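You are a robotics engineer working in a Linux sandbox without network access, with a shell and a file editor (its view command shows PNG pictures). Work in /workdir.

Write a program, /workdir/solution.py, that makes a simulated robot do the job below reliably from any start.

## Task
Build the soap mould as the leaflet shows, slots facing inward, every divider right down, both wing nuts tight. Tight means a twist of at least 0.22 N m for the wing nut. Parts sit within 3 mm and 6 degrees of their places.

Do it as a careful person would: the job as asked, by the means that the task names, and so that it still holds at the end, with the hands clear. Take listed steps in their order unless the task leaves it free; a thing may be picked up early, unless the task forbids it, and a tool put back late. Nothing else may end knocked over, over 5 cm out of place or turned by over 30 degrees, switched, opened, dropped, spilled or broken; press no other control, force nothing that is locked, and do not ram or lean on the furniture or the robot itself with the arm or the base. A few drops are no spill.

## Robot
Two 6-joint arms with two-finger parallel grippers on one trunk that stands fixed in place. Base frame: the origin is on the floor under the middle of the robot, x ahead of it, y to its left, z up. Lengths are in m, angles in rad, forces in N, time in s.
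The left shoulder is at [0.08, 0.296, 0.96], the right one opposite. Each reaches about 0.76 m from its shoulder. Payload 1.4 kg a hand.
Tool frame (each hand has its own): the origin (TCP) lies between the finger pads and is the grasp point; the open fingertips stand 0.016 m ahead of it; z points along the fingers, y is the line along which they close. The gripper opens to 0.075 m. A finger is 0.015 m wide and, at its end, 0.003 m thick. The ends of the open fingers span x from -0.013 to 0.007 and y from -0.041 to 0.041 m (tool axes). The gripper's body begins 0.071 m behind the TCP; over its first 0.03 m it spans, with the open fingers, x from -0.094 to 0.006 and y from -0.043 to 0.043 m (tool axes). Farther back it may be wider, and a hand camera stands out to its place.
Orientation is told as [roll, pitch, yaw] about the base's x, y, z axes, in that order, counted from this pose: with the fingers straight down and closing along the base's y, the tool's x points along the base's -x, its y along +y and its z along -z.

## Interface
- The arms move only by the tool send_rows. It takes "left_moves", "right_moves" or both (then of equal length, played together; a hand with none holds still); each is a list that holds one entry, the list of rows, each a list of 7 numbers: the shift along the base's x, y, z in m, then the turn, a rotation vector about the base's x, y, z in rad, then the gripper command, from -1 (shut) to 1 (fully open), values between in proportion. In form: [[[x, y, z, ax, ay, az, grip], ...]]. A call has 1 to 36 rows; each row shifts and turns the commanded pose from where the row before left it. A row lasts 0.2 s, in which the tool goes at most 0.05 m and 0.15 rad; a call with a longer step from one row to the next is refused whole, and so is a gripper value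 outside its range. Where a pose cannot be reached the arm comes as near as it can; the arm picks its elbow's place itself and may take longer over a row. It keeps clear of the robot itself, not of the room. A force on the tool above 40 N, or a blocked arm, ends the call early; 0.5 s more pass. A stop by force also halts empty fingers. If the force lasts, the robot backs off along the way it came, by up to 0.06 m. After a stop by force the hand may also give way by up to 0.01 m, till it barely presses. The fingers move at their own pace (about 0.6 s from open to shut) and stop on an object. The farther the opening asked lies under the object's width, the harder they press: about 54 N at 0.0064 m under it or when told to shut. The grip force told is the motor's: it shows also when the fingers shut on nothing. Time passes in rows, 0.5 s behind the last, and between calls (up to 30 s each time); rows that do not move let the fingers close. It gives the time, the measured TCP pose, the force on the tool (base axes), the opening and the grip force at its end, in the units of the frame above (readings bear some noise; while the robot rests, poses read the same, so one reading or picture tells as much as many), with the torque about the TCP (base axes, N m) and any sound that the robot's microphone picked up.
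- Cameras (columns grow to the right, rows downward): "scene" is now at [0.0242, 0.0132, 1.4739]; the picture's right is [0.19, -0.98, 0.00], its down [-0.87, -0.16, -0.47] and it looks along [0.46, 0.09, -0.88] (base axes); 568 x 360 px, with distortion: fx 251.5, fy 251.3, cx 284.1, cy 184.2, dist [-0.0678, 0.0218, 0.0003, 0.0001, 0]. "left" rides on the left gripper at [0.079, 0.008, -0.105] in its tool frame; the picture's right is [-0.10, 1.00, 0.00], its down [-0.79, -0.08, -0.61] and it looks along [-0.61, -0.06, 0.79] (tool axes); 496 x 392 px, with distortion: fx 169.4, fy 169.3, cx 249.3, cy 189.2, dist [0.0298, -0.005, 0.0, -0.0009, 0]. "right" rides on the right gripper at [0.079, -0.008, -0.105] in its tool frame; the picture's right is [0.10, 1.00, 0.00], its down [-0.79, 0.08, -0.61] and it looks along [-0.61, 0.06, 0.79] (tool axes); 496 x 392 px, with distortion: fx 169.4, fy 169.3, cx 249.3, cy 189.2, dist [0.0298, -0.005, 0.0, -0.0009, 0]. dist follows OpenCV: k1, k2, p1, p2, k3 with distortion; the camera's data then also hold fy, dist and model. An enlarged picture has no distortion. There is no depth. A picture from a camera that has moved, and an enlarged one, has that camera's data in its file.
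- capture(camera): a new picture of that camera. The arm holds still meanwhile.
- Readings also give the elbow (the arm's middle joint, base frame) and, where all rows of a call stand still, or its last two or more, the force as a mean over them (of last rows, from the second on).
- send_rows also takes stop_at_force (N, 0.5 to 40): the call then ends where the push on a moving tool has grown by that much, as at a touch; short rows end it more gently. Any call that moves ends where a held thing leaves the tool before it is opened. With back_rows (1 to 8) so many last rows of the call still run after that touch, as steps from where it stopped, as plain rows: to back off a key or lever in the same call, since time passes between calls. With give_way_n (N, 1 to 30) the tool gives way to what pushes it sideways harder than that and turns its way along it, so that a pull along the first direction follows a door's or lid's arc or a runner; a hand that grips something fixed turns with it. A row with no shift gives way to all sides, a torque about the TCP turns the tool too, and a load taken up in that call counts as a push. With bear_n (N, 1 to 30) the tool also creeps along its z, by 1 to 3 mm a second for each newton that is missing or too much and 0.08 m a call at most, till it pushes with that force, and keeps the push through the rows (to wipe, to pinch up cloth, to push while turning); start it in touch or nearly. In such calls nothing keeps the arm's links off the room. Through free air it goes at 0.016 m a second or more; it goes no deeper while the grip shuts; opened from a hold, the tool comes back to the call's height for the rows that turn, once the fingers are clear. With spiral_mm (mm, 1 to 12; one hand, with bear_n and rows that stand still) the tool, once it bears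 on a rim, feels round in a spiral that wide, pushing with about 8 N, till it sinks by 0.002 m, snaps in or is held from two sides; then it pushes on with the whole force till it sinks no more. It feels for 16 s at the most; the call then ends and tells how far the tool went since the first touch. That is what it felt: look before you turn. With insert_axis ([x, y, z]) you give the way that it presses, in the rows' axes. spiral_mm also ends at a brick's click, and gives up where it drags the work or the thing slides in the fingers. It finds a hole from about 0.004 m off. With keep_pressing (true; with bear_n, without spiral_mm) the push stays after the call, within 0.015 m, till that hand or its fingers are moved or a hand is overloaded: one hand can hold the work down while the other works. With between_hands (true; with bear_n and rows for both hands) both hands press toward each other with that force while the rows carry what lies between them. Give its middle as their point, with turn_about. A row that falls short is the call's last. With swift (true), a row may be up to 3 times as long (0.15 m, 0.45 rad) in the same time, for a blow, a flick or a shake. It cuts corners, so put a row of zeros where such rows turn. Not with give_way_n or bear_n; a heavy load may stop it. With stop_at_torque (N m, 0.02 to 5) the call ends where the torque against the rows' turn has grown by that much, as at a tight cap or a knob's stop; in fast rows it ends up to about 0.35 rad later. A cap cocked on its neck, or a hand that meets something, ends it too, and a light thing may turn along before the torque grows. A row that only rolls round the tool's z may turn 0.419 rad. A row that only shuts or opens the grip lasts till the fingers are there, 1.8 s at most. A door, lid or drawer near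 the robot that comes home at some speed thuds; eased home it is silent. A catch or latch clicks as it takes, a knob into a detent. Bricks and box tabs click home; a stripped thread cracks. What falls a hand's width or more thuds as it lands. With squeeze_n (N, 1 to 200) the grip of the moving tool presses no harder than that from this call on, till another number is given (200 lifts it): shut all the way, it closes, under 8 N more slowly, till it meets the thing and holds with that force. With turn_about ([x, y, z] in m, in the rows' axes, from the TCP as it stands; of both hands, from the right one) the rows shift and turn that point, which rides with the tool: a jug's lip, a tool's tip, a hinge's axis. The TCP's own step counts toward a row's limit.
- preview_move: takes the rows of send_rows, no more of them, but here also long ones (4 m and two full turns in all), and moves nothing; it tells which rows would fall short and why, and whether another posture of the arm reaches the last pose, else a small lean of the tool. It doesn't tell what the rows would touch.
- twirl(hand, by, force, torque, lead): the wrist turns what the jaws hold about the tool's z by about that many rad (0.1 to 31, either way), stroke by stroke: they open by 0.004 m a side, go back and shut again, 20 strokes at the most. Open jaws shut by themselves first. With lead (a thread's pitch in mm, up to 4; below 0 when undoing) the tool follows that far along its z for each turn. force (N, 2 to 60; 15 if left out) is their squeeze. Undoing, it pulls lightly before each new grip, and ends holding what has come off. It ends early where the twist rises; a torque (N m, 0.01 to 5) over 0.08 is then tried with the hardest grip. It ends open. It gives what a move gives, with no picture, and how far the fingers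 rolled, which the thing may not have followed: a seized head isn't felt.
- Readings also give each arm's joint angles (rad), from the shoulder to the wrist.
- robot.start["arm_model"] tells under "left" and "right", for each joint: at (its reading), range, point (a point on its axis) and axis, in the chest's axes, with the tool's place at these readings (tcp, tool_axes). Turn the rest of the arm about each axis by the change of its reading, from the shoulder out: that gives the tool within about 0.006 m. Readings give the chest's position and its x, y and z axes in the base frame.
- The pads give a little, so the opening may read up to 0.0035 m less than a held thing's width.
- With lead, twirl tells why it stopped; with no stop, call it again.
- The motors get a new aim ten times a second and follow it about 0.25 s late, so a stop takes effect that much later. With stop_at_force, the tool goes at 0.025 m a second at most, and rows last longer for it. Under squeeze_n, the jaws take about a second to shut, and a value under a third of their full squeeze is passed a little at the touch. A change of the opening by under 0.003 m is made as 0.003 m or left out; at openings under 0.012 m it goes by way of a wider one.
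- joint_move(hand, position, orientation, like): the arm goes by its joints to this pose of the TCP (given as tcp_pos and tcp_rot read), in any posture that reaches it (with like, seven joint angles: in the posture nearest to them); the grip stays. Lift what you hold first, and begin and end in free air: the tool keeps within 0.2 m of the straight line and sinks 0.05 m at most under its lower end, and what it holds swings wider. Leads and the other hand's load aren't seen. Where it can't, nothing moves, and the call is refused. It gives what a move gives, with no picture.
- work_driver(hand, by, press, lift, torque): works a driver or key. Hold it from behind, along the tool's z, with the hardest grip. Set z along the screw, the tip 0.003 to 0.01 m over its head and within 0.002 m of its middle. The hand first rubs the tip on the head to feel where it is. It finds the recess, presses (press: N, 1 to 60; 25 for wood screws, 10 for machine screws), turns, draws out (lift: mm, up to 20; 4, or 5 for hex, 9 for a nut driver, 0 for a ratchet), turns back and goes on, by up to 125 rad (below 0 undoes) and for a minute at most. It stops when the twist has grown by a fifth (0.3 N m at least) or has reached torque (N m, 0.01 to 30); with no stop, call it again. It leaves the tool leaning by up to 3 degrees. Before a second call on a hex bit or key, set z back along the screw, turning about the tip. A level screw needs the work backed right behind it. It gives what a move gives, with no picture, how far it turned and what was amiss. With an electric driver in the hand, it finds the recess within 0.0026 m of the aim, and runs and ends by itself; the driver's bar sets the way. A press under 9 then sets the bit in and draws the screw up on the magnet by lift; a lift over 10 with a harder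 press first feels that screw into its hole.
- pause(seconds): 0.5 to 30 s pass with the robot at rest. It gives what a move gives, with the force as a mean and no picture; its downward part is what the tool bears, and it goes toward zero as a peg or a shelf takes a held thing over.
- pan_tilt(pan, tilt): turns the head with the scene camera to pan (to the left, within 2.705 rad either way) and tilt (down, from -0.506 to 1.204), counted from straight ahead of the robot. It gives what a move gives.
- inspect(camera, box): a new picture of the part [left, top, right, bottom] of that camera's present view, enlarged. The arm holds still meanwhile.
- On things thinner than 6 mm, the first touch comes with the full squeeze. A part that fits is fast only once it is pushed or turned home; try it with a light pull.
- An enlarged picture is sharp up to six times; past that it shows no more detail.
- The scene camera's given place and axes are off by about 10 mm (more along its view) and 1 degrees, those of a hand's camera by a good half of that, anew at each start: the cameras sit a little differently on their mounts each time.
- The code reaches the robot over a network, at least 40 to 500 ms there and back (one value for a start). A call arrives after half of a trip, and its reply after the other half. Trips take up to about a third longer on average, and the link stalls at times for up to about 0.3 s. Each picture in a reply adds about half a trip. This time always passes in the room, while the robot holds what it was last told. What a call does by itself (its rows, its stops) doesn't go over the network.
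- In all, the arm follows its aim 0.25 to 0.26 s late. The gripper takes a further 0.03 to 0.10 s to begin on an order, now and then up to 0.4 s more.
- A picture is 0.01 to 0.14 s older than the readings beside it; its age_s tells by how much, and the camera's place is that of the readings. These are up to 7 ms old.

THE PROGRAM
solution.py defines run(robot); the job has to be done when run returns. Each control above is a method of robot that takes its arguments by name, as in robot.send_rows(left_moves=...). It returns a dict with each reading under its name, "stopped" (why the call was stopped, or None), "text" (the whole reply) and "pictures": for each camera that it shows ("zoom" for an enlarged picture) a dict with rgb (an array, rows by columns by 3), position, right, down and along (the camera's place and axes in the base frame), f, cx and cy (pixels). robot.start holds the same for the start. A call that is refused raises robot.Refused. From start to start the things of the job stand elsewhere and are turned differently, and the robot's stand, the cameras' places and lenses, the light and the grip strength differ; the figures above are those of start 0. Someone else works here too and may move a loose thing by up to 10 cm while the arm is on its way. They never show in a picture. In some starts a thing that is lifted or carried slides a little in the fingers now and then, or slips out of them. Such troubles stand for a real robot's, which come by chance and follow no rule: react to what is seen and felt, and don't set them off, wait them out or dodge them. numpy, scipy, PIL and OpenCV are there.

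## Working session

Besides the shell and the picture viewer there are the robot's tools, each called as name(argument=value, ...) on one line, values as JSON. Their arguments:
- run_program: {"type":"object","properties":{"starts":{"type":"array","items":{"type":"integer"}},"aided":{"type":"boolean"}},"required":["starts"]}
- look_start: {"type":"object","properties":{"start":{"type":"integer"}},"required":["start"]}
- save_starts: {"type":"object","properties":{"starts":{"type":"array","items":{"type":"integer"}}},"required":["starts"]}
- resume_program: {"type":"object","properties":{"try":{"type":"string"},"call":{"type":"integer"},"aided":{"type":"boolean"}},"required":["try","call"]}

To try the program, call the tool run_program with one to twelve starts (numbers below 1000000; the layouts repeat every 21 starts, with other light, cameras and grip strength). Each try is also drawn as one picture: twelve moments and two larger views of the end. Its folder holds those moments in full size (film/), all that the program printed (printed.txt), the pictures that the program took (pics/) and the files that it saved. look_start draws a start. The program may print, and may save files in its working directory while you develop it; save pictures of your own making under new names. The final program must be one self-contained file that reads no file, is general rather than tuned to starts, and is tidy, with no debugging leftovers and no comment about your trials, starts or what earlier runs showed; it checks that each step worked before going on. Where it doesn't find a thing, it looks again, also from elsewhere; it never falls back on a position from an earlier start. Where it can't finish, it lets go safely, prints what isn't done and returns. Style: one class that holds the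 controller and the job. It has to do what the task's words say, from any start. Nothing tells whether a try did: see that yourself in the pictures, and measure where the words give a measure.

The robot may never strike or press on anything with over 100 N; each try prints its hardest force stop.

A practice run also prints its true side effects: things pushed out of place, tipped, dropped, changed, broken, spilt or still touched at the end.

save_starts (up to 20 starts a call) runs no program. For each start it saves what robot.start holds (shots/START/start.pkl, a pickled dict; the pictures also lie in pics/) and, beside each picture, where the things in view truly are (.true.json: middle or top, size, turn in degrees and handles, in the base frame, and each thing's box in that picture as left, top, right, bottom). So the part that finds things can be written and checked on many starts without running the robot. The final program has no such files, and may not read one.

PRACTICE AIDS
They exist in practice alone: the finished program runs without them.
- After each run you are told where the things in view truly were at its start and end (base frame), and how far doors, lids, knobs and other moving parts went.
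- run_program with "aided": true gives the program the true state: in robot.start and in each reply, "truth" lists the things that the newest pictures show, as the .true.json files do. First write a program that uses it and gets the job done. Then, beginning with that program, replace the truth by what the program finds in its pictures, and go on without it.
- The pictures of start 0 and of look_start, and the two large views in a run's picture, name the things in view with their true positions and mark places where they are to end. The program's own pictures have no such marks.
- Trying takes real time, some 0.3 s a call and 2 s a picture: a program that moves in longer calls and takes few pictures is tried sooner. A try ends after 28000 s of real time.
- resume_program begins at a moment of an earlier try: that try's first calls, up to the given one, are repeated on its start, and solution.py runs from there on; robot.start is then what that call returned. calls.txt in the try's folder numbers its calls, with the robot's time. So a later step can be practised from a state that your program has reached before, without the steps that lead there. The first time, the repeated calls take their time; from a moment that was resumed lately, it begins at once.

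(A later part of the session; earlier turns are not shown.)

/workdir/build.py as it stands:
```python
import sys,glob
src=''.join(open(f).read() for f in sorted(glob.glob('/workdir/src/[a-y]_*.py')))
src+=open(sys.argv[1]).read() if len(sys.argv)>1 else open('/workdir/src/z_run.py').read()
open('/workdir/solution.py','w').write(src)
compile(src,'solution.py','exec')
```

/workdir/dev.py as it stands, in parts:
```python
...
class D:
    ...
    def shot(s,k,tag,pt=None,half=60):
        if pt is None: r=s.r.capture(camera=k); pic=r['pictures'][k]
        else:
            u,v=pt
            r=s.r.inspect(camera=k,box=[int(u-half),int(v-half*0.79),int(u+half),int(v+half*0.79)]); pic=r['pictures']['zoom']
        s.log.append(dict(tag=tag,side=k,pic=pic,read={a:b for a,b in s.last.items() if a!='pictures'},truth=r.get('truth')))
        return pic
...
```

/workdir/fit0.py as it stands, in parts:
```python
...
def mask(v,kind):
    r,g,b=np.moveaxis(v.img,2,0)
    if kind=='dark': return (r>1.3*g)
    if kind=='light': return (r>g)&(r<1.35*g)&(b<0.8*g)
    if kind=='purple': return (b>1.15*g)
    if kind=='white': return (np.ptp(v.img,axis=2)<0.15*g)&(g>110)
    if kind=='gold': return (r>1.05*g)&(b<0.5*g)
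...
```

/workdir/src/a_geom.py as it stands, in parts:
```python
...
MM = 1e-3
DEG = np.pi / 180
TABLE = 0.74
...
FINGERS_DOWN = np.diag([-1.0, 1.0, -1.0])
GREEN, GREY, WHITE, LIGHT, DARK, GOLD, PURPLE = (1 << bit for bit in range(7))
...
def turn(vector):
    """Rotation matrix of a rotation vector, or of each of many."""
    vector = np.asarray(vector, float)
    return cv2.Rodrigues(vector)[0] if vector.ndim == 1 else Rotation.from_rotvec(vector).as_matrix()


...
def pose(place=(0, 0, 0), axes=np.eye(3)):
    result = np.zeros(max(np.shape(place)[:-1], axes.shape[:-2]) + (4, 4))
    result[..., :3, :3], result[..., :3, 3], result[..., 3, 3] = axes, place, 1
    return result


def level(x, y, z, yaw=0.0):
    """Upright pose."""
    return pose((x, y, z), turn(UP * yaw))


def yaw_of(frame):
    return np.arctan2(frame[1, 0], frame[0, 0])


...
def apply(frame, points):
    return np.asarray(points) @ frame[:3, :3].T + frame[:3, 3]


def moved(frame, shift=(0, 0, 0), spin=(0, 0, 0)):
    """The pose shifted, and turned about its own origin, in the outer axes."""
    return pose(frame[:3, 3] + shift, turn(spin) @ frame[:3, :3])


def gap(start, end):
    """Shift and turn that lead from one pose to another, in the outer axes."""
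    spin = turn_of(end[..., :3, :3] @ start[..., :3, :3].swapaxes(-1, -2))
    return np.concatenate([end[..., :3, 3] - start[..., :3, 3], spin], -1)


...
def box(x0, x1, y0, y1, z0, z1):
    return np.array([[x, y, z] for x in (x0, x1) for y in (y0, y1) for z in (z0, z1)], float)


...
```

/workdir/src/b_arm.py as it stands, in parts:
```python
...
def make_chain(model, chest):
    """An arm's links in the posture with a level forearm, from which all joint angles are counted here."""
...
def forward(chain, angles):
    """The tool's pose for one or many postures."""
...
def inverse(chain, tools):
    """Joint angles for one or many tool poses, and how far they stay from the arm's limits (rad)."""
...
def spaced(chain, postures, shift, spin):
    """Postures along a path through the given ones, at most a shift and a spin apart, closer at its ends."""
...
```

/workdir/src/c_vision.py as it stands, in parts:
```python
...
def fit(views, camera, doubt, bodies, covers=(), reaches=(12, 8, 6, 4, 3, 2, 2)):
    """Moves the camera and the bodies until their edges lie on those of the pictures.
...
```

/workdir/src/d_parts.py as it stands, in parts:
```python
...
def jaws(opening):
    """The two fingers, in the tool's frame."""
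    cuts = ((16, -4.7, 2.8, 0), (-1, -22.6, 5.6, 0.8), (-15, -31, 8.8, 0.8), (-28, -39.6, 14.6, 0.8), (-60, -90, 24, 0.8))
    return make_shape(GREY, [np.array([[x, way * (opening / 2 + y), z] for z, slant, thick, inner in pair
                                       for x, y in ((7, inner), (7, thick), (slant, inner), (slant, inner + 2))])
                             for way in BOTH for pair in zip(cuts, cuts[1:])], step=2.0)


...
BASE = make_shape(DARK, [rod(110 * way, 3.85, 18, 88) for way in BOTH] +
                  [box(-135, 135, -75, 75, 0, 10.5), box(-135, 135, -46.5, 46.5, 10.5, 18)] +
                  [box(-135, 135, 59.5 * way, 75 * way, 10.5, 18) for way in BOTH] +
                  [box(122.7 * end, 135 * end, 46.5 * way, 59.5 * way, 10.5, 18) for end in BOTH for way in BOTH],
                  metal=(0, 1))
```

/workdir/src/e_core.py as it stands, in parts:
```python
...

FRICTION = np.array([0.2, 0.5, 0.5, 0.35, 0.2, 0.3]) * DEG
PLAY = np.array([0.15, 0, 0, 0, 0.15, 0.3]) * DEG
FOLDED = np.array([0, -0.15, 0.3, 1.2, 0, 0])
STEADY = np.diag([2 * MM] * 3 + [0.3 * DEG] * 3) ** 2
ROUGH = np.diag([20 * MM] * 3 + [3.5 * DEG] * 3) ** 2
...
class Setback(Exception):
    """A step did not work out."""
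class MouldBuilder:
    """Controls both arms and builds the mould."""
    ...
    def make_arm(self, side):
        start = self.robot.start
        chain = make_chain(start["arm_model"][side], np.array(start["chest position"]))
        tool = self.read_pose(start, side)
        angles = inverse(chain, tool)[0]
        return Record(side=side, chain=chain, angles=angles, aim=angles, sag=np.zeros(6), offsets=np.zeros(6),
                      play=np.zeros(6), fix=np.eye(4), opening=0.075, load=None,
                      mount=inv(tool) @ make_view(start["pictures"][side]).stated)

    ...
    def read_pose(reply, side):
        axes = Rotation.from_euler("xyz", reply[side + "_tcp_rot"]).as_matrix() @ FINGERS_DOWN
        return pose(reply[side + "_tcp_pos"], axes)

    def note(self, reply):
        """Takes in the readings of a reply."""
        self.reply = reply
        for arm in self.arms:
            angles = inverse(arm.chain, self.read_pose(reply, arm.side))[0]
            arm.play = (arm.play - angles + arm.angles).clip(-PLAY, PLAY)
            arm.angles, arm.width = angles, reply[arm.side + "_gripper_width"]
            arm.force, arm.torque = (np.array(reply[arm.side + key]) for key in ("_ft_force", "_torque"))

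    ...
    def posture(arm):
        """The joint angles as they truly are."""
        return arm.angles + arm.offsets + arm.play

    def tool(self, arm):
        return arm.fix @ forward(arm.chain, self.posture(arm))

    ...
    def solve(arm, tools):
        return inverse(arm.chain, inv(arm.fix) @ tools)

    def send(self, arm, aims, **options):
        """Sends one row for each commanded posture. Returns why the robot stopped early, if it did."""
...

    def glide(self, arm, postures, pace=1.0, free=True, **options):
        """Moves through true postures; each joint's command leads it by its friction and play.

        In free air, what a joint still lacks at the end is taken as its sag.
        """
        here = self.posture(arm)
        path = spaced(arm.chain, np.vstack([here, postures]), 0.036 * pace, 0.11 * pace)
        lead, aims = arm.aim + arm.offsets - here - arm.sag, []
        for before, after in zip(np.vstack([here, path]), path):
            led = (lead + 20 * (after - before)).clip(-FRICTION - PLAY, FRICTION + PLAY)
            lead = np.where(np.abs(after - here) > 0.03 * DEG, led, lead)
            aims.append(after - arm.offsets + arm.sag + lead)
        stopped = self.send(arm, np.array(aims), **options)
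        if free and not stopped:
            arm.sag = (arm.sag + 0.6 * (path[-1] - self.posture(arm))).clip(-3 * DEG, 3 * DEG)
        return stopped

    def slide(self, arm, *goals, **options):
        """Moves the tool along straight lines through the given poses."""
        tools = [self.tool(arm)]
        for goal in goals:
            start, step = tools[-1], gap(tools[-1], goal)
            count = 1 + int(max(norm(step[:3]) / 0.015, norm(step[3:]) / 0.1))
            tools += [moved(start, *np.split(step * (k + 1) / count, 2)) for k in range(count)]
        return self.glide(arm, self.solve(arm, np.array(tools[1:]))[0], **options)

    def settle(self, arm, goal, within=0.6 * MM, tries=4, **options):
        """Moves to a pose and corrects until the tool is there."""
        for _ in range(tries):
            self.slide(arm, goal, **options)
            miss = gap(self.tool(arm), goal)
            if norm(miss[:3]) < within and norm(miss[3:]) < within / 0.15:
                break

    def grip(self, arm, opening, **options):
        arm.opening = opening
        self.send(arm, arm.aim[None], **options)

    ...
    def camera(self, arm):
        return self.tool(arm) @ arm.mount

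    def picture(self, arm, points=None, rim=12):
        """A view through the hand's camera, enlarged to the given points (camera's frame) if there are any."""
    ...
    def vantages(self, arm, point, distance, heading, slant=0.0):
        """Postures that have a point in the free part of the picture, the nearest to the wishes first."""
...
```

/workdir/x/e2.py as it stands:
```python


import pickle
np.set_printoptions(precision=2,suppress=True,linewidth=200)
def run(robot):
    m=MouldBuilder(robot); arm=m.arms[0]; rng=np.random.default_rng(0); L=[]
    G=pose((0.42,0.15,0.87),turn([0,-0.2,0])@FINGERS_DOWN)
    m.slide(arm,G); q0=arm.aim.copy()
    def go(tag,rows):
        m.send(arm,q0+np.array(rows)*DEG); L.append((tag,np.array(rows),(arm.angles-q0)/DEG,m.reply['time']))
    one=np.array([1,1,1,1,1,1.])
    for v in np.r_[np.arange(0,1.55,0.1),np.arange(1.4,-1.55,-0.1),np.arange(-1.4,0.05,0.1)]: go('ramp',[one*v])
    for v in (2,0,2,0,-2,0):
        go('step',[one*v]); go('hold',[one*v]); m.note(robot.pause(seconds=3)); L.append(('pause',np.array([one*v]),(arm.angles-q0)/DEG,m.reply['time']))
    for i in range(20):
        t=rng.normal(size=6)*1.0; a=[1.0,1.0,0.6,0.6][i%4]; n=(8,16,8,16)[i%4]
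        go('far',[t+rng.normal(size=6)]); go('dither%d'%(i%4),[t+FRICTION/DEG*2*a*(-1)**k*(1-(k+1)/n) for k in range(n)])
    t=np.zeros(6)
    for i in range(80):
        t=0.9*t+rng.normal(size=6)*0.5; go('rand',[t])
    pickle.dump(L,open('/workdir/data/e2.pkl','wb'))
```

View /workdir/v/m.png

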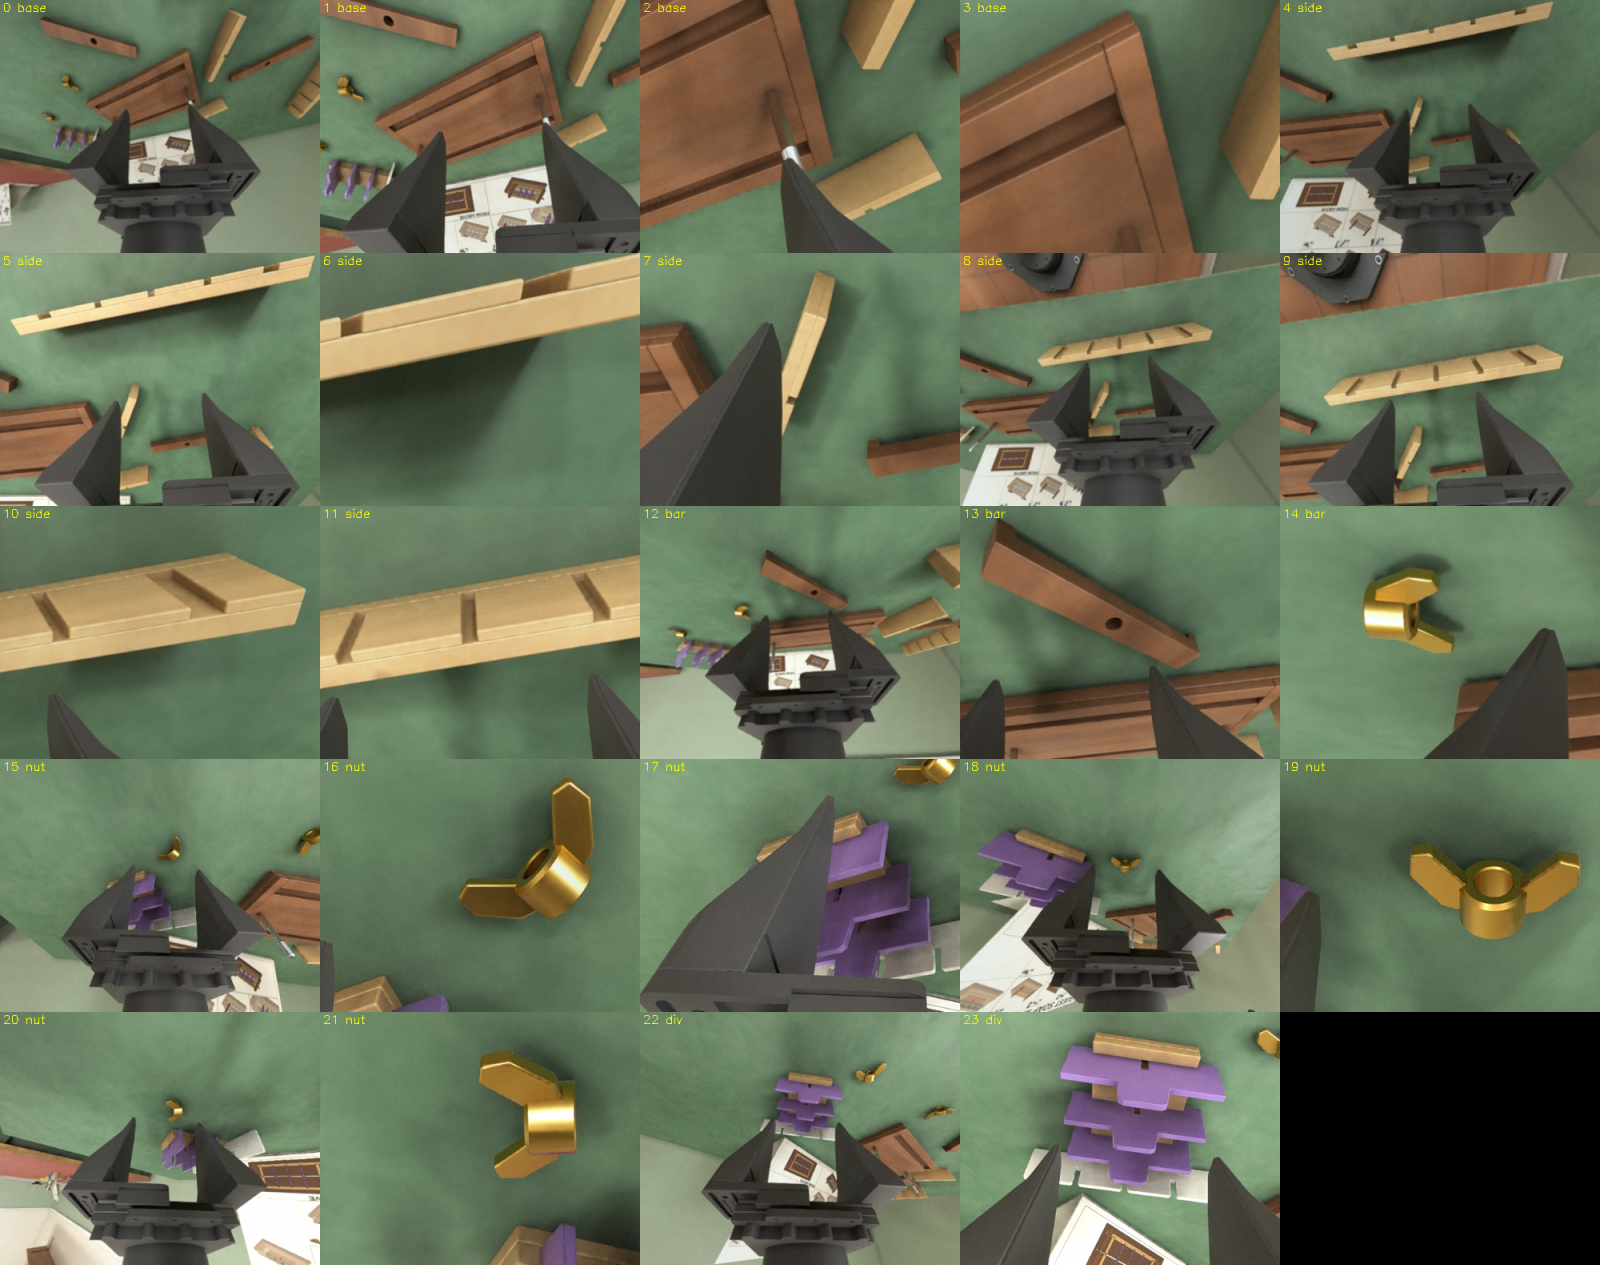

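```bash
cd /workdir && sed -i 's/t=rng.normal(size=6)\*1.0; a=/t=rng.normal(size=6)*0.4; a=/; s/\[t+rng.normal(size=6)\]/[t+rng.normal(size=6)*0.5]/' x/e2.py && python3 build.py x/e2.py && cat > x/p2.py <<'E'
import pickle,numpy as np,cv2
np.set_printoptions(precision=2,suppress=True,linewidth=200)
L=pickle.load(open('data/e2.pkl','rb'))
for t,r,q,tm in L:
    if t in('step','hold','pause'): print(t,r[-1][0],q-r[-1])
for k in range(4):
    E=np.array([q-r[-1] for t,r,q,tm in L if t=='dither%d'%k]); print(k,E.mean(0),E.std(0))
W=np.full((600,1500,3),255,np.uint8)
for j in range(6):
    P=[(int(j*250+125+r[-1][j]*75),int(150-(q[j]-r[-1][j])*150)) for t,r,q,tm in L if t=='ramp']
    cv2.line(W,(j*250,150),(j*250+240,150),(200,200,200)); cv2.line(W,(j*250,75),(j*250+240,75),(230,230,230))
    cv2.polylines(W,[np.array(P)],False,(200,0,0))
    for p in P: cv2.circle(W,p,2,(0,0,0),-1)
    R=[(r[-1][j],q[j]) for t,r,q,tm in L if t=='rand']
    cv2.line(W,(j*250,450),(j*250+240,450),(200,200,200));cv2.line(W,(j*250+125,320),(j*250+125,580),(200,200,200));cv2.line(W,(j*250+200,320),(j*250+200,580),(230,230,230));cv2.line(W,(j*250,375),(j*250+240,375),(230,230,230))
    for a,b in zip(R,R[1:]): cv2.circle(W,(int(j*250+125+(b[0]-a[1])*75),int(450-(b[1]-a[1])*75)),2,(0,0,200),-1)
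cv2.imwrite('v/p.png',W)
E
```

```text
(no output)
```

run_program(starts=[0], aided=true)

```text
start 0: the program ran to its end; ended at 244 s after 200 calls; force stops 0; side effects: none; picture: runs/009_start0/film.png
truly, at the start (base frame, m): mould base middle [0.509, 0.13, 0.784], turned -90.0 degrees; long mould side middle [0.327, 0.382, 0.764], turned 92.0 degrees; short mould end middle [0.462, 0.316, 0.76], turned -31.0 degrees; clamp bar middle [0.351, 0.126, 0.748], turned 139.0 degrees; long mould side middle [0.65, 0.533, 0.764], turned 178.0 degrees; short mould end middle [0.625, 0.277, 0.76], turned -76.0 degrees; clamp bar middle [0.539, 0.411, 0.748], turned 6.0 degrees; long divider middle [0.584, -0.161, 0.764], turned -58.0 degrees; cross divider middle [0.498, -0.215, 0.773], turned -58.0 degrees; cross divider middle [0.526, -0.197, 0.773], turned -58.0 degrees; cross divider middle [0.555, -0.179, 0.773], turned -58.0 degrees; wing nut middle [0.384, 0.007, 0.747], turned 160.0 degrees; wing nut middle [0.429, -0.157, 0.747], turned -32.0 degrees; divider block middle [0.541, -0.188, 0.747], turned -58.0 degrees
truly, at the end (base frame, m): mould base middle [0.509, 0.13, 0.784], turned -90.0 degrees; long mould side middle [0.327, 0.382, 0.764], turned 92.0 degrees; short mould end middle [0.462, 0.316, 0.76], turned -31.0 degrees; clamp bar middle [0.351, 0.126, 0.748], turned 139.0 degrees; long mould side middle [0.65, 0.533, 0.764], turned 178.0 degrees; short mould end middle [0.625, 0.277, 0.76], turned -76.0 degrees; clamp bar middle [0.539, 0.411, 0.748], turned 6.0 degrees; long divider middle [0.584, -0.161, 0.764], turned -58.0 degrees; cross divider middle [0.498, -0.215, 0.773], turned -58.0 degrees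; cross divider middle [0.526, -0.197, 0.773], turned -58.0 degrees; cross divider middle [0.555, -0.179, 0.773], turned -58.0 degrees; wing nut middle [0.384, 0.007, 0.747], turned 160.0 degrees; wing nut middle [0.429, -0.157, 0.747], turned -32.0 degrees; divider block middle [0.541, -0.188, 0.747], turned -58.0 degrees; leaflet middle [0.794, 0.028, 0.873], turned -100.0 degrees
```

```bash
cd /workdir && python3 x/p2.py
```

```text
step 2.0 [-0.23 -0.5  -0.12 -0.19 -0.27 -0.43]
hold 2.0 [-0.22 -0.45 -0.13 -0.19 -0.29 -0.43]
pause 2.0 [-0.22 -0.45 -0.13 -0.19 -0.29 -0.43]
step 0.0 [ 0.06  0.34  0.55  0.12  0.37 -0.02]
hold 0.0 [ 0.06  0.38  0.56  0.07  0.37 -0.01]
pause 0.0 [ 0.06  0.38  0.56  0.07  0.37 -0.01]
step 2.0 [-0.19 -0.59 -0.26 -0.15 -0.37 -0.1 ]
hold 2.0 [-0.25 -0.57 -0.28 -0.11 -0.26 -0.1 ]
pause 2.0 [-0.25 -0.57 -0.28 -0.11 -0.26 -0.1 ]
step 0.0 [0.21 0.6  0.3  0.42 0.07 0.22]
hold 0.0 [0.24 0.61 0.31 0.4  0.06 0.25]
pause 0.0 [0.24 0.61 0.31 0.4  0.06 0.25]
step -2.0 [ 0.08  0.19  0.24 -0.    0.19  0.06]
hold -2.0 [-0.07  0.15  0.25 -0.12  0.27  0.04]
pause -2.0 [-0.07  0.15  0.25 -0.12  0.27  0.04]
step 0.0 [-0.29 -0.71  0.03 -0.32 -0.16 -0.42]
hold 0.0 [-0.26 -0.68  0.   -0.3  -0.24 -0.39]
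pause 0.0 [-0.26 -0.68  0.   -0.3  -0.24 -0.39]
0 [-0.01  0.09  0.16 -0.19 -0.05  0.04] [0.04 0.06 0.12 0.09 0.06 0.07]
1 [ 0.03  0.13 -0.03  0.04 -0.05  0.05] [0.06 0.04 0.14 0.14 0.07 0.09]
2 [-0.03  0.13  0.09 -0.11 -0.02  0.08] [0.05 0.06 0.1  0.14 0.06 0.07]
3 [ 0.02  0.06 -0.01  0.02 -0.07  0.06] [0.03 0.08 0.18 0.13 0.09 0.07]
```

View /workdir/v/p.png

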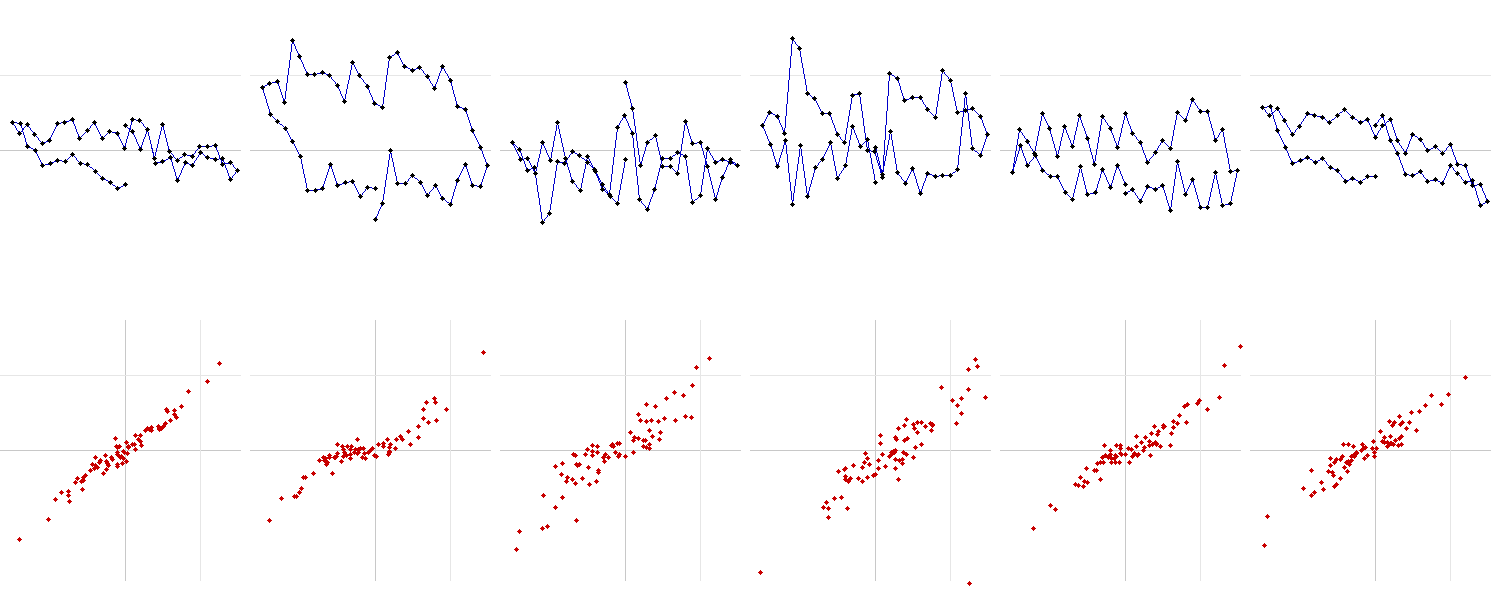

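```bash
cd /workdir && cat > x/p3.py <<'E'
import sys; sys.path.insert(0,'/workdir')
from lib import *
L=pickle.load(open('data/e2.pkl','rb')); d=pickle.load(open('shots/0/start.pkl','rb')); ch=make_chain(d['arm_model']['left'],np.array(d['chest position']))
q0=inverse(ch,pose((0.42,0.15,0.87),turn([0,-0.2,0])@FINGERS_DOWN))[0]
J=np.array([gap(forward(ch,q0),forward(ch,q0+1e-4*e))/1e-4 for e in np.eye(6)]).T*DEG*np.r_[[1e3]*3,[57.3]*3][:,None]
J[:2]=turn([0,0,-q0[0]])[:2,:2]@J[:2]; print(J)
for tag in('rand','ramp'):
  R=[(r[-1],q) for t,r,q,tm in L if t==tag]; U=np.array([b[0]-a[1] for a,b in zip(R,R[1:])]); Y=np.array([b[1]-a[1] for a,b in zip(R,R[1:])])
  res=[]
  for j in range(6):
    f=lambda x:(lambda u:x[2]*u+(1-x[2])*np.sign(u)*np.maximum(abs(u)-x[1],0))(U[:,j]-x[0])-Y[:,j]
    r=least_squares(f,[0,.3,.2]); print(tag,j,r.x,r.fun.std().round(3)); res.append(r.fun)
  res=np.array(res); print(np.corrcoef(res)); print('cart',(J@res).std(1),'raw',(J@(U-Y).T).std(1), 'autocorr',[np.corrcoef(r[1:],r[:-1])[0,1].round(2) for r in res])
E=np.array([q-r[-1] for t,r,q,tm in L if t.startswith('dith')]); print((J@E.T).mean(1),(J@E.T).std(1))
E
python3 x/p3.py
```

```text
[[ 0.07 -1.57 -5.62 -4.27  0.01 -0.29]
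 [ 6.81 -0.   -0.    0.    2.92  0.71]
 [ 0.   -6.46 -4.26 -0.08 -0.06  0.  ]
 [-0.    0.38  0.38  0.38  0.91  0.2 ]
 [ 0.    0.93  0.93  0.93 -0.37  0.  ]
 [ 1.   -0.    0.    0.    0.18 -0.98]]
rand 0 [-0.01  0.46  0.64] 0.078
rand 1 [-0.13  0.4   0.08] 0.082
rand 2 [-0.13  0.45  0.54] 0.187
rand 3 [0.25 0.52 0.65] 0.17
rand 4 [0.08 0.36 0.33] 0.097
rand 5 [-0.1   0.52  0.54] 0.116
[[ 1.   -0.12  0.26 -0.16 -0.39  0.1 ]
 [-0.12  1.   -0.46  0.39  0.13 -0.16]
 [ 0.26 -0.46  1.   -0.71 -0.15  0.15]
 [-0.16  0.39 -0.71  1.    0.16 -0.31]
 [-0.39  0.13 -0.15  0.16  1.   -0.26]
 [ 0.1  -0.16  0.15 -0.31 -0.26  1.  ]]
cart [0.71 0.5  0.72 0.1  0.14 0.13] raw [1.37 1.09 1.83 0.24 0.36 0.24] autocorr [np.float64(0.1), np.float64(-0.22), np.float64(-0.14), np.float64(-0.17), np.float64(-0.16), np.float64(-0.18)]
ramp 0 [0.02 0.24 0.42] 0.075
ramp 1 [-0.14  0.34 -0.08] 0.089
ramp 2 [0.1  0.52 0.68] 0.15
ramp 3 [-0.13  0.17 -0.18] 0.171
ramp 4 [0.06 0.2  0.1 ] 0.117
ramp 5 [0.01 0.49 0.31] 0.068
[[ 1.   -0.18  0.21 -0.22 -0.34  0.69]
 [-0.18  1.   -0.62  0.72  0.15 -0.26]
 [ 0.21 -0.62  1.   -0.75 -0.23  0.18]
 [-0.22  0.72 -0.75  1.    0.41 -0.17]
 [-0.34  0.15 -0.23  0.41  1.   -0.21]
 [ 0.69 -0.26  0.18 -0.17 -0.21  1.  ]]
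cart [0.58 0.54 0.53 0.13 0.14 0.06] raw [1.32 1.32 2.15 0.38 0.41 0.08] autocorr [np.float64(-0.12), np.float64(-0.09), np.float64(0.21), np.float64(-0.15), np.float64(-0.28), np.float64(0.02)]
[-0.2  -0.09 -0.86  0.    0.1  -0.06] [0.51 0.34 0.71 0.08 0.1  0.08]
```

```bash
cd /workdir && python3 - <<'E'
s=open('src/e_core.py').read()
a=s.index('FRICTION ='); b=s.index('FOLDED')
s=s[:a]+'SHIVER = np.array([0.3, 0.7, -0.5, 0.45, -0.4, -0.45]) * DEG\n'+s[b:]
s=s.replace("play=np.zeros(6), fix","fix").replace('''            angles = inverse(arm.chain, self.read_pose(reply, arm.side))[0]
            arm.play = (arm.play - angles + arm.angles).clip(-PLAY, PLAY)
            arm.angles, arm.width = angles, reply[arm.side + "_gripper_width"]
''','''            arm.angles = inverse(arm.chain, self.read_pose(reply, arm.side))[0]
            arm.width = reply[arm.side + "_gripper_width"]
''').replace(" + arm.offsets + arm.play"," + arm.offsets")
a=s.index('    def glide'); b=s.index('    def slide')
s=s[:a]+'''    def glide(self, arm, postures, pace=1.0, shiver=0.0, **options):
        """Moves through true postures. A shiver, which dies away at the end, keeps the joints from sticking."""
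        path = spaced(arm.chain, np.vstack([arm.aim + arm.offsets - arm.sag, postures]), 0.036 * pace, 0.11 * pace)
        if shiver:
            path = np.vstack([path, [path[-1]] * 4])
            left = np.arange(len(path))[::-1]
            path += np.outer((-1) ** left * (left / 4).clip(0, 1), shiver * SHIVER)
        return self.send(arm, path - arm.offsets + arm.sag, **options)

'''+s[b:]
s=s.replace("tools = [self.tool(arm)]","tools = [arm.fix @ forward(arm.chain, arm.aim + arm.offsets - arm.sag)]")
a=s.index('    def settle'); b=s.index('    def grip')
s=s[:a]+'''    def settle(self, arm, goal, within=1.2 * MM, tries=3, pace=0.4):
        """Moves to a pose in free air and corrects until the tool is there; what a joint lacks is its sag."""
        for _ in range(tries):
            self.slide(arm, goal, pace=pace, shiver=SH)
            miss = gap(self.tool(arm), goal)
            arm.sag = (arm.sag + 0.5 * (self.solve(arm, goal)[0] - self.posture(arm))).clip(-3 * DEG, 3 * DEG)
            if norm(miss[:3]) < within and norm(miss[3:]) < within / 0.15:
                break

'''+s[b:]
open('src/e_core.py','w').write(s)
E
cat > x/e1.py <<'E'


np.set_printoptions(precision=2,suppress=True,linewidth=200)
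def run(robot):
    global SH
    m=MouldBuilder(robot); rng=np.random.default_rng(0)
    for arm,y in zip(m.arms,(0.15,-0.2)):
      G=pose((0.42,y,0.88),turn([0,-0.2,0])@FINGERS_DOWN)
      m.slide(arm,G); print('first',gap(m.tool(arm),G)*1e3,arm.sag/DEG)
      for SH in (1.0,1.6,2.4):
        E=[]
        for i in range(12):
            G1=moved(G,rng.normal(size=3)*(2,10)[i%2]*MM,rng.normal(size=3)*(2,10)[i%2]*MM*3)
            m.settle(arm,G1,tries=1); E.append(gap(m.tool(arm),G1)*1e3)
        print(SH,np.sqrt(np.mean(np.square(E),0)),arm.sag/DEG)
E
python3 build.py x/e1.py
```

```text
(no output)
```

run_program(starts=[2,5], aided=true)

```text
start 2: the program ran to its end; ended at 155 s after 74 calls; force stops 0; side effects: none; picture: runs/010_start2/film.png
truly, at the start (base frame, m): mould base middle [0.484, 0.043, 0.784], turned -67.0 degrees; long mould side middle [0.331, 0.45, 0.764], turned -87.0 degrees; short mould end middle [0.461, 0.245, 0.76], turned 172.0 degrees; clamp bar middle [0.296, 0.04, 0.748], turned -28.0 degrees; long mould side middle [0.375, 0.37, 0.764], turned 90.0 degrees; short mould end middle [0.531, 0.402, 0.76], turned 175.0 degrees; clamp bar middle [0.483, 0.304, 0.748], turned 89.0 degrees; long divider middle [0.531, -0.248, 0.764], turned -106.0 degrees; cross divider middle [0.433, -0.22, 0.773], turned -106.0 degrees; cross divider middle [0.466, -0.229, 0.773], turned -106.0 degrees; cross divider middle [0.498, -0.238, 0.773], turned -106.0 degrees; wing nut middle [0.322, -0.099, 0.747], turned 31.0 degrees; wing nut middle [0.363, -0.262, 0.747], turned -178.0 degrees; divider block middle [0.482, -0.234, 0.747], turned -106.0 degrees
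truly, at the end (base frame, m): mould base middle [0.484, 0.043, 0.784], turned -67.0 degrees; long mould side middle [0.331, 0.45, 0.764], turned -87.0 degrees; short mould end middle [0.461, 0.245, 0.76], turned 172.0 degrees; clamp bar middle [0.296, 0.04, 0.748], turned -28.0 degrees; long mould side middle [0.375, 0.37, 0.764], turned 90.0 degrees; short mould end middle [0.531, 0.402, 0.76], turned 175.0 degrees; clamp bar middle [0.483, 0.304, 0.748], turned 89.0 degrees; long divider middle [0.531, -0.248, 0.764], turned -106.0 degrees; cross divider middle [0.433, -0.22, 0.773], turned -106.0 degrees; cross divider middle [0.466, -0.229, 0.773], turned -106.0 degrees; cross divider middle [0.498, -0.238, 0.773], turned -106.0 degrees; wing nut middle [0.322, -0.099, 0.747], turned 31.0 degrees; wing nut middle [0.363, -0.262, 0.747], turned -178.0 degrees; divider block middle [0.482, -0.234, 0.747], turned -106.0 degrees; leaflet middle [0.775, 0.123, 0.873], turned -98.0 degrees
first [ 0.7   1.2  -1.9   8.82 -1.    1.78] [0. 0. 0. 0. 0. 0.]
1.0 [0.74 0.79 1.03 2.05 2.72 2.62] [-0.02  0.05 -0.16  0.09 -0.03  0.03]
1.6 [0.45 0.51 0.65 2.33 2.19 1.98] [ 0.01 -0.38  0.32 -0.13 -0.06 -0.05]
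2.4 [0.67 0.48 0.49 1.28 2.4  1.92] [-0.04 -0.06 -0.14  0.13 -0.06 -0.05]
first [ 3.9   1.5  -0.1  -3.93 -6.    1.22] [0. 0. 0. 0. 0. 0.]
1.0 [0.66 0.76 0.91 3.37 2.96 1.65] [-0.06  0.16 -0.31  0.16  0.05 -0.14]
1.6 [0.61 1.   0.53 2.33 2.07 3.27] [-0.09  0.18 -0.43  0.26  0.08 -0.29]
2.4 [0.63 0.63 0.68 1.46 2.57 1.81] [ 0.03  0.22 -0.38  0.17  0.   -0.12]

start 5: the program ran to its end; ended at 159 s after 74 calls; force stops 0; side effects: none; picture: runs/010_start5/film.png
truly, at the start (base frame, m): mould base middle [0.494, -0.119, 0.784], turned 94.0 degrees; long mould side middle [0.315, 0.237, 0.764], turned 81.0 degrees; short mould end middle [0.503, 0.114, 0.76], turned -91.0 degrees; clamp bar middle [0.329, -0.003, 0.748], turned 149.0 degrees; long mould side middle [0.401, 0.253, 0.764], turned -109.0 degrees; short mould end middle [0.632, 0.16, 0.76], turned -51.0 degrees; clamp bar middle [0.588, 0.327, 0.748], turned -25.0 degrees; long divider middle [0.531, -0.419, 0.764], turned -104.0 degrees; cross divider middle [0.432, -0.395, 0.773], turned -104.0 degrees; cross divider middle [0.465, -0.403, 0.773], turned -104.0 degrees; cross divider middle [0.498, -0.411, 0.773], turned -104.0 degrees; wing nut middle [0.318, -0.158, 0.747], turned -92.0 degrees; wing nut middle [0.314, -0.296, 0.747], turned 149.0 degrees; divider block middle [0.482, -0.407, 0.747], turned -104.0 degrees; leaflet middle [0.76, -0.191, 0.873], turned -81.0 degrees
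truly, at the end (base frame, m): mould base middle [0.494, -0.119, 0.784], turned 94.0 degrees; long mould side middle [0.315, 0.237, 0.764], turned 81.0 degrees; short mould end middle [0.503, 0.114, 0.76], turned -91.0 degrees; clamp bar middle [0.329, -0.003, 0.748], turned 149.0 degrees; long mould side middle [0.401, 0.253, 0.764], turned -109.0 degrees; short mould end middle [0.632, 0.16, 0.76], turned -51.0 degrees; clamp bar middle [0.588, 0.327, 0.748], turned -25.0 degrees; long divider middle [0.531, -0.419, 0.764], turned -104.0 degrees; cross divider middle [0.432, -0.395, 0.773], turned -104.0 degrees; cross divider middle [0.465, -0.403, 0.773], turned -104.0 degrees; cross divider middle [0.498, -0.411, 0.773], turned -104.0 degrees; wing nut middle [0.318, -0.158, 0.747], turned -92.0 degrees; wing nut middle [0.314, -0.296, 0.747], turned 149.0 degrees; divider block middle [0.482, -0.407, 0.747], turned -104.0 degrees; leaflet middle [0.76, -0.191, 0.873], turned -81.0 degrees
first [ 3.    2.2  -2.    1.96 -4.    2.39] [0. 0. 0. 0. 0. 0.]
1.0 [0.61 0.77 0.96 2.21 2.19 2.55] [ 0.11  0.09 -0.11 -0.1  -0.04  0.02]
1.6 [0.58 0.56 0.5  2.06 1.05 2.72] [ 0.02 -0.26  0.2  -0.13 -0.06  0.02]
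2.4 [0.47 0.63 0.6  1.68 2.04 2.09] [ 0.01 -0.16  0.31 -0.17 -0.05  0.03]
first [-0.5   1.8  -3.   -4.9   6.   -3.01] [0. 0. 0. 0. 0. 0.]
1.0 [0.7  0.49 0.65 3.4  2.6  2.55] [ 0.    0.04 -0.17  0.16  0.02 -0.04]
1.6 [0.43 0.65 0.38 3.26 2.55 2.02] [-0.18  0.1  -0.23  0.01  0.06 -0.04]
2.4 [0.46 0.75 0.66 1.89 2.25 2.81] [-0.05  0.   -0.21  0.1   0.12 -0.15]
```

```bash
cd /workdir && export OMP_NUM_THREADS=1 && python3 - <<'E'
s=open('src/e_core.py').read()
s=s.replace("[0.3, 0.7, -0.5, 0.45, -0.4, -0.45]","[0.5, 1.1, -0.8, 0.7, -0.65, -0.7]").replace("shiver=SH)","shiver=1)")
s=s.replace("FOLDED = np.array([0, -0.15, 0.3, 1.2, 0, 0])","FOLDED = np.array([0, -0.2, 0.3, 1.35, 0, 0])\nSTRETCHED = np.array([0, 0.45, -0.45, 1.35, 0, 0])")
s=s.replace('''        return Record(side=side, chain''','''        outward = np.sign(chain.points[0, 1]) * np.eye(6)[0]
        return Record(side=side, outward=outward, chain''')
s+='''
    def survey(self):
        """Looks over the whole table with both hands. Returns each view with its arm and joint readings."""
        shots = []
        for arm in self.arms:
            self.rest(arm)
        for arm in self.arms:
            for swing, posture in ((20, STRETCHED), (-15, STRETCHED), (-50, STRETCHED),
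                                   (-60, FOLDED), (-20, FOLDED), (25, FOLDED)):
                self.glide(arm, posture + swing * DEG * arm.outward)
                shots.append(Record(arm=arm, angles=arm.angles, view=self.picture(arm)))
        return shots

    def rest(self, arm):
        self.glide(arm, FOLDED + 25 * DEG * arm.outward)

    @staticmethod
    def camera_of(shot):
        return forward(shot.arm.chain, shot.angles + shot.arm.offsets) @ shot.arm.mount

    def sight_fingers(self, arm):
        """Measures where the camera sits on the hand. Returns that pose and the share of the fingers found."""
        fingers = Record(shape=jaws(round(arm.width / MM)), pose=inv(arm.mount), held=True,
                         slack=np.repeat([0.01, 0.007], 3))
        view = self.picture(arm, apply(fingers.pose, box(0, 0, -0.05, 0.05, -0.03, 0.03)))
        fit([view], np.eye(4), ROUGH, [fingers], reaches=(50, 35, 20, 12, 8, 6, 5))
        return inv(fingers.pose), fingers.match

    def calibrate(self, shots):
        """Finds the joints' offsets and the cameras' mounts from several views of the fingers and of the base."""
        found = [(body.match * body.support, self.camera_of(shot) @ body.pose) for shot in shots
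                 if (body := spot_base(shot.view, self.camera_of(shot)))]
        if not found:
            raise Setback("the base is not in sight")
        rough = max(found, key=lambda entry: entry[0])[1]
        sightings = []
        for arm in self.arms:
            mounts, radial = [], np.arctan2(*(rough[:3, 3] - arm.chain.points[0])[1::-1])
            for aside, distance, slant in ((0, 0.36, 40), (50, 0.27, 0), (25, 0.36, 0), (0, 0.27, 0),
                                           (-25, 0.27, 40), (-50, 0.27, 0)):
                self.glide(arm, self.vantages(arm, rough[:3, 3], distance, radial + aside * DEG, slant * DEG)[0],
                           shiver=1)
                mounts.append(self.sight_fingers(arm))
                view = self.picture(arm)
                body = spot_base(view, self.camera(arm))
                if body:
                    close = self.picture(arm, apply(body.pose, BASE.at))
                    fit([close], np.eye(4), ROUGH, [body], reaches=(6, 4, 3, 2, 2))
                    if np.dot((self.camera(arm) @ body.pose)[:3, 0], rough[:3, 0]) < 0:
                        body.pose = body.pose @ level(0, 0, 0, np.pi)
                    sightings.append(Record(arm=arm, angles=arm.angles, base=body.pose))
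                    shots.append(Record(arm=arm, angles=arm.angles, view=view))
            best = max(match for _, match in mounts)
            changes = [gap(arm.mount, mount) for mount, match in mounts if match > 0.8 * best]
            DEBUG('mounts', np.array(changes) * np.repeat([1e3, 57.3], 3), [round(m, 2) for _, m in mounts])
            arm.mount = moved(arm.mount, *np.split(np.median(changes, 0), 2))
            self.rest(arm)
        mounts = [arm.mount for arm in self.arms]

        def misfit(values):
            for arm, mount, (offsets, change) in zip(self.arms, mounts, values[3:].reshape(2, 2, 6)):
                arm.offsets, arm.mount = offsets, pose(change[:3], turn(change[3:])) @ mount
            base = level(*values[:2], TABLE, values[2])
            gaps = [gap(self.camera_of(s), base @ inv(s.base)) / np.repeat([1.2 * MM, 0.2 * DEG], 3) for s in sightings]
            return np.r_[np.ravel(gaps), values[3:] / np.tile(np.repeat([2 * DEG, 0.6 * MM, 0.3 * DEG], (6, 3, 3)), 2)]

        result = least_squares(misfit, np.r_[rough[:2, 3], yaw_of(rough), np.zeros(24)], loss="soft_l1")
        misfit(result.x)
        DEBUG('cal', len(sightings), result.x[:2] * 1e3, result.x[2] / DEG, result.fun[:-24].reshape(-1, 6).std(0),
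              result.x[3:].reshape(2, 12) * np.repeat([57.3, 1e3, 57.3], (6, 3, 3)))
        for arm in self.arms:
            arm.chain.limits = arm.chain.limits + arm.offsets[:, None]
        return level(*result.x[:2], TABLE, result.x[2])
'''
open('src/e_core.py','w').write(s)
open('src/d_plan.py','w').write('''

# ------------------------------------------------------------------ finding things on the table

CELL = 2 * MM
CORNER = np.array([0.1, -0.7])
CELLS = (700, 400)
STEADY = np.diag([2 * MM] * 3 + [0.3 * DEG] * 3) ** 2
ROUGH = np.diag([20 * MM] * 3 + [3.5 * DEG] * 3) ** 2


def from_above(view, camera, image, height):
    """A picture of a view laid on a level plane over the table; rows run along x and columns along y."""
    plane = inv(camera)[:3] @ [[0, CELL, CORNER[0]], [CELL, 0, CORNER[1]], [0, 0, TABLE + height], [0, 0, 1]]
    lens = np.array([[view.f, 0, view.centre[0]], [0, view.f, view.centre[1]], [0, 0, 1]])
    laid = cv2.warpPerspective(image, lens @ plane, CELLS, flags=cv2.INTER_NEAREST | cv2.WARP_INVERSE_MAP)
    depth = np.add.outer(plane[2, 1] * np.arange(CELLS[1]), plane[2, 0] * np.arange(CELLS[0]) + plane[2, 2])
    return laid * (depth > 0.02)


def disc(diameter):
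    size = 2 * round(diameter / CELL / 2) + 1
    return cv2.getStructuringElement(cv2.MORPH_ELLIPSE, (size, size))


def patches(mask):
    """The connected patches of a map, the largest first: their cells' places, and the rectangle round them."""
    count, labels, stats, _ = cv2.connectedComponentsWithStats(mask.astype(np.uint8))
    for index in 1 + np.argsort(-stats[1:, cv2.CC_STAT_AREA]):
        points = np.argwhere(labels == index) * CELL + CORNER
        centre, (length, width), angle = cv2.minAreaRect(points.astype(np.float32))
        yield Record(points=points, centre=centre, length=max(length, width) + CELL, width=min(length, width) + CELL,
                     yaw=angle * DEG + (np.pi / 2 if width > length else 0))


def spot_base(view, camera):
    """The base as a body posed in the camera's frame, or None."""
    labels = from_above(view, camera, view.labels, 14 * MM)
    wood = cv2.morphologyEx((labels & DARK > 0).astype(np.uint8), cv2.MORPH_CLOSE, disc(8 * MM))
    for patch in patches(cv2.morphologyEx(wood, cv2.MORPH_OPEN, disc(0.05))):
        if 0.2 < patch.length < 0.36 and 0.09 < patch.width < 0.22:
            body = Record(shape=BASE, pose=inv(camera) @ level(*patch.centre, TABLE, patch.yaw), held=True,
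                          slack=np.repeat([0.02, 0.06], 3))
            fit([view], np.eye(4), ROUGH, [body], reaches=(20, 12, 8, 6, 4, 3, 2))
            if body.match > 0.7 and body.support > 200:
                return body
    return None
''')
s=open('src/e_core.py').read()
a=s.index('STEADY ='); b=s.index('FIXED =')
open('src/e_core.py','w').write(s[:a]+s[b:])
E
cat > x/e3.py <<'E'


import pickle,zlib
np.set_printoptions(precision=2,suppress=True,linewidth=200)
DEBUG=print
def run(robot):
    m=MouldBuilder(robot); shots=m.survey(); base=m.calibrate(shots)
    t=[t for t in robot.start['truth']]
    import os; name=os.getcwd().split('start')[-1]
    pickle.dump(dict(base=base,shots=[dict(side=s.arm.side,camera=m.camera_of(s),image=s.view.image.round().clip(0,255).astype(np.uint8),f=s.view.f,centre=s.view.centre) for s in shots]),open(f'/workdir/data/s{name}.pkl','wb'))
E
python3 build.py x/e3.py; python3 - <<'E'
from lib import *
d=pickle.load(open('shots/0/start.pkl','rb')); ch=make_chain(d['arm_model']['left'],np.array(d['chest position']))
for q in([0, -0.2, 0.3, 1.35, 0, 0],[0, 0.45, -0.45, 1.35, 0, 0]): print(forward(ch,np.array(q)))
E
```

```text
[[-0.99  0.    0.12  0.26]
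 [ 0.    1.    0.    0.3 ]
 [-0.12  0.   -0.99  1.01]
 [ 0.    0.    0.    1.  ]]
[[-0.98  0.    0.22  0.45]
 [ 0.    1.    0.    0.3 ]
 [-0.22  0.   -0.98  1.01]
 [ 0.    0.    0.    1.  ]]
```

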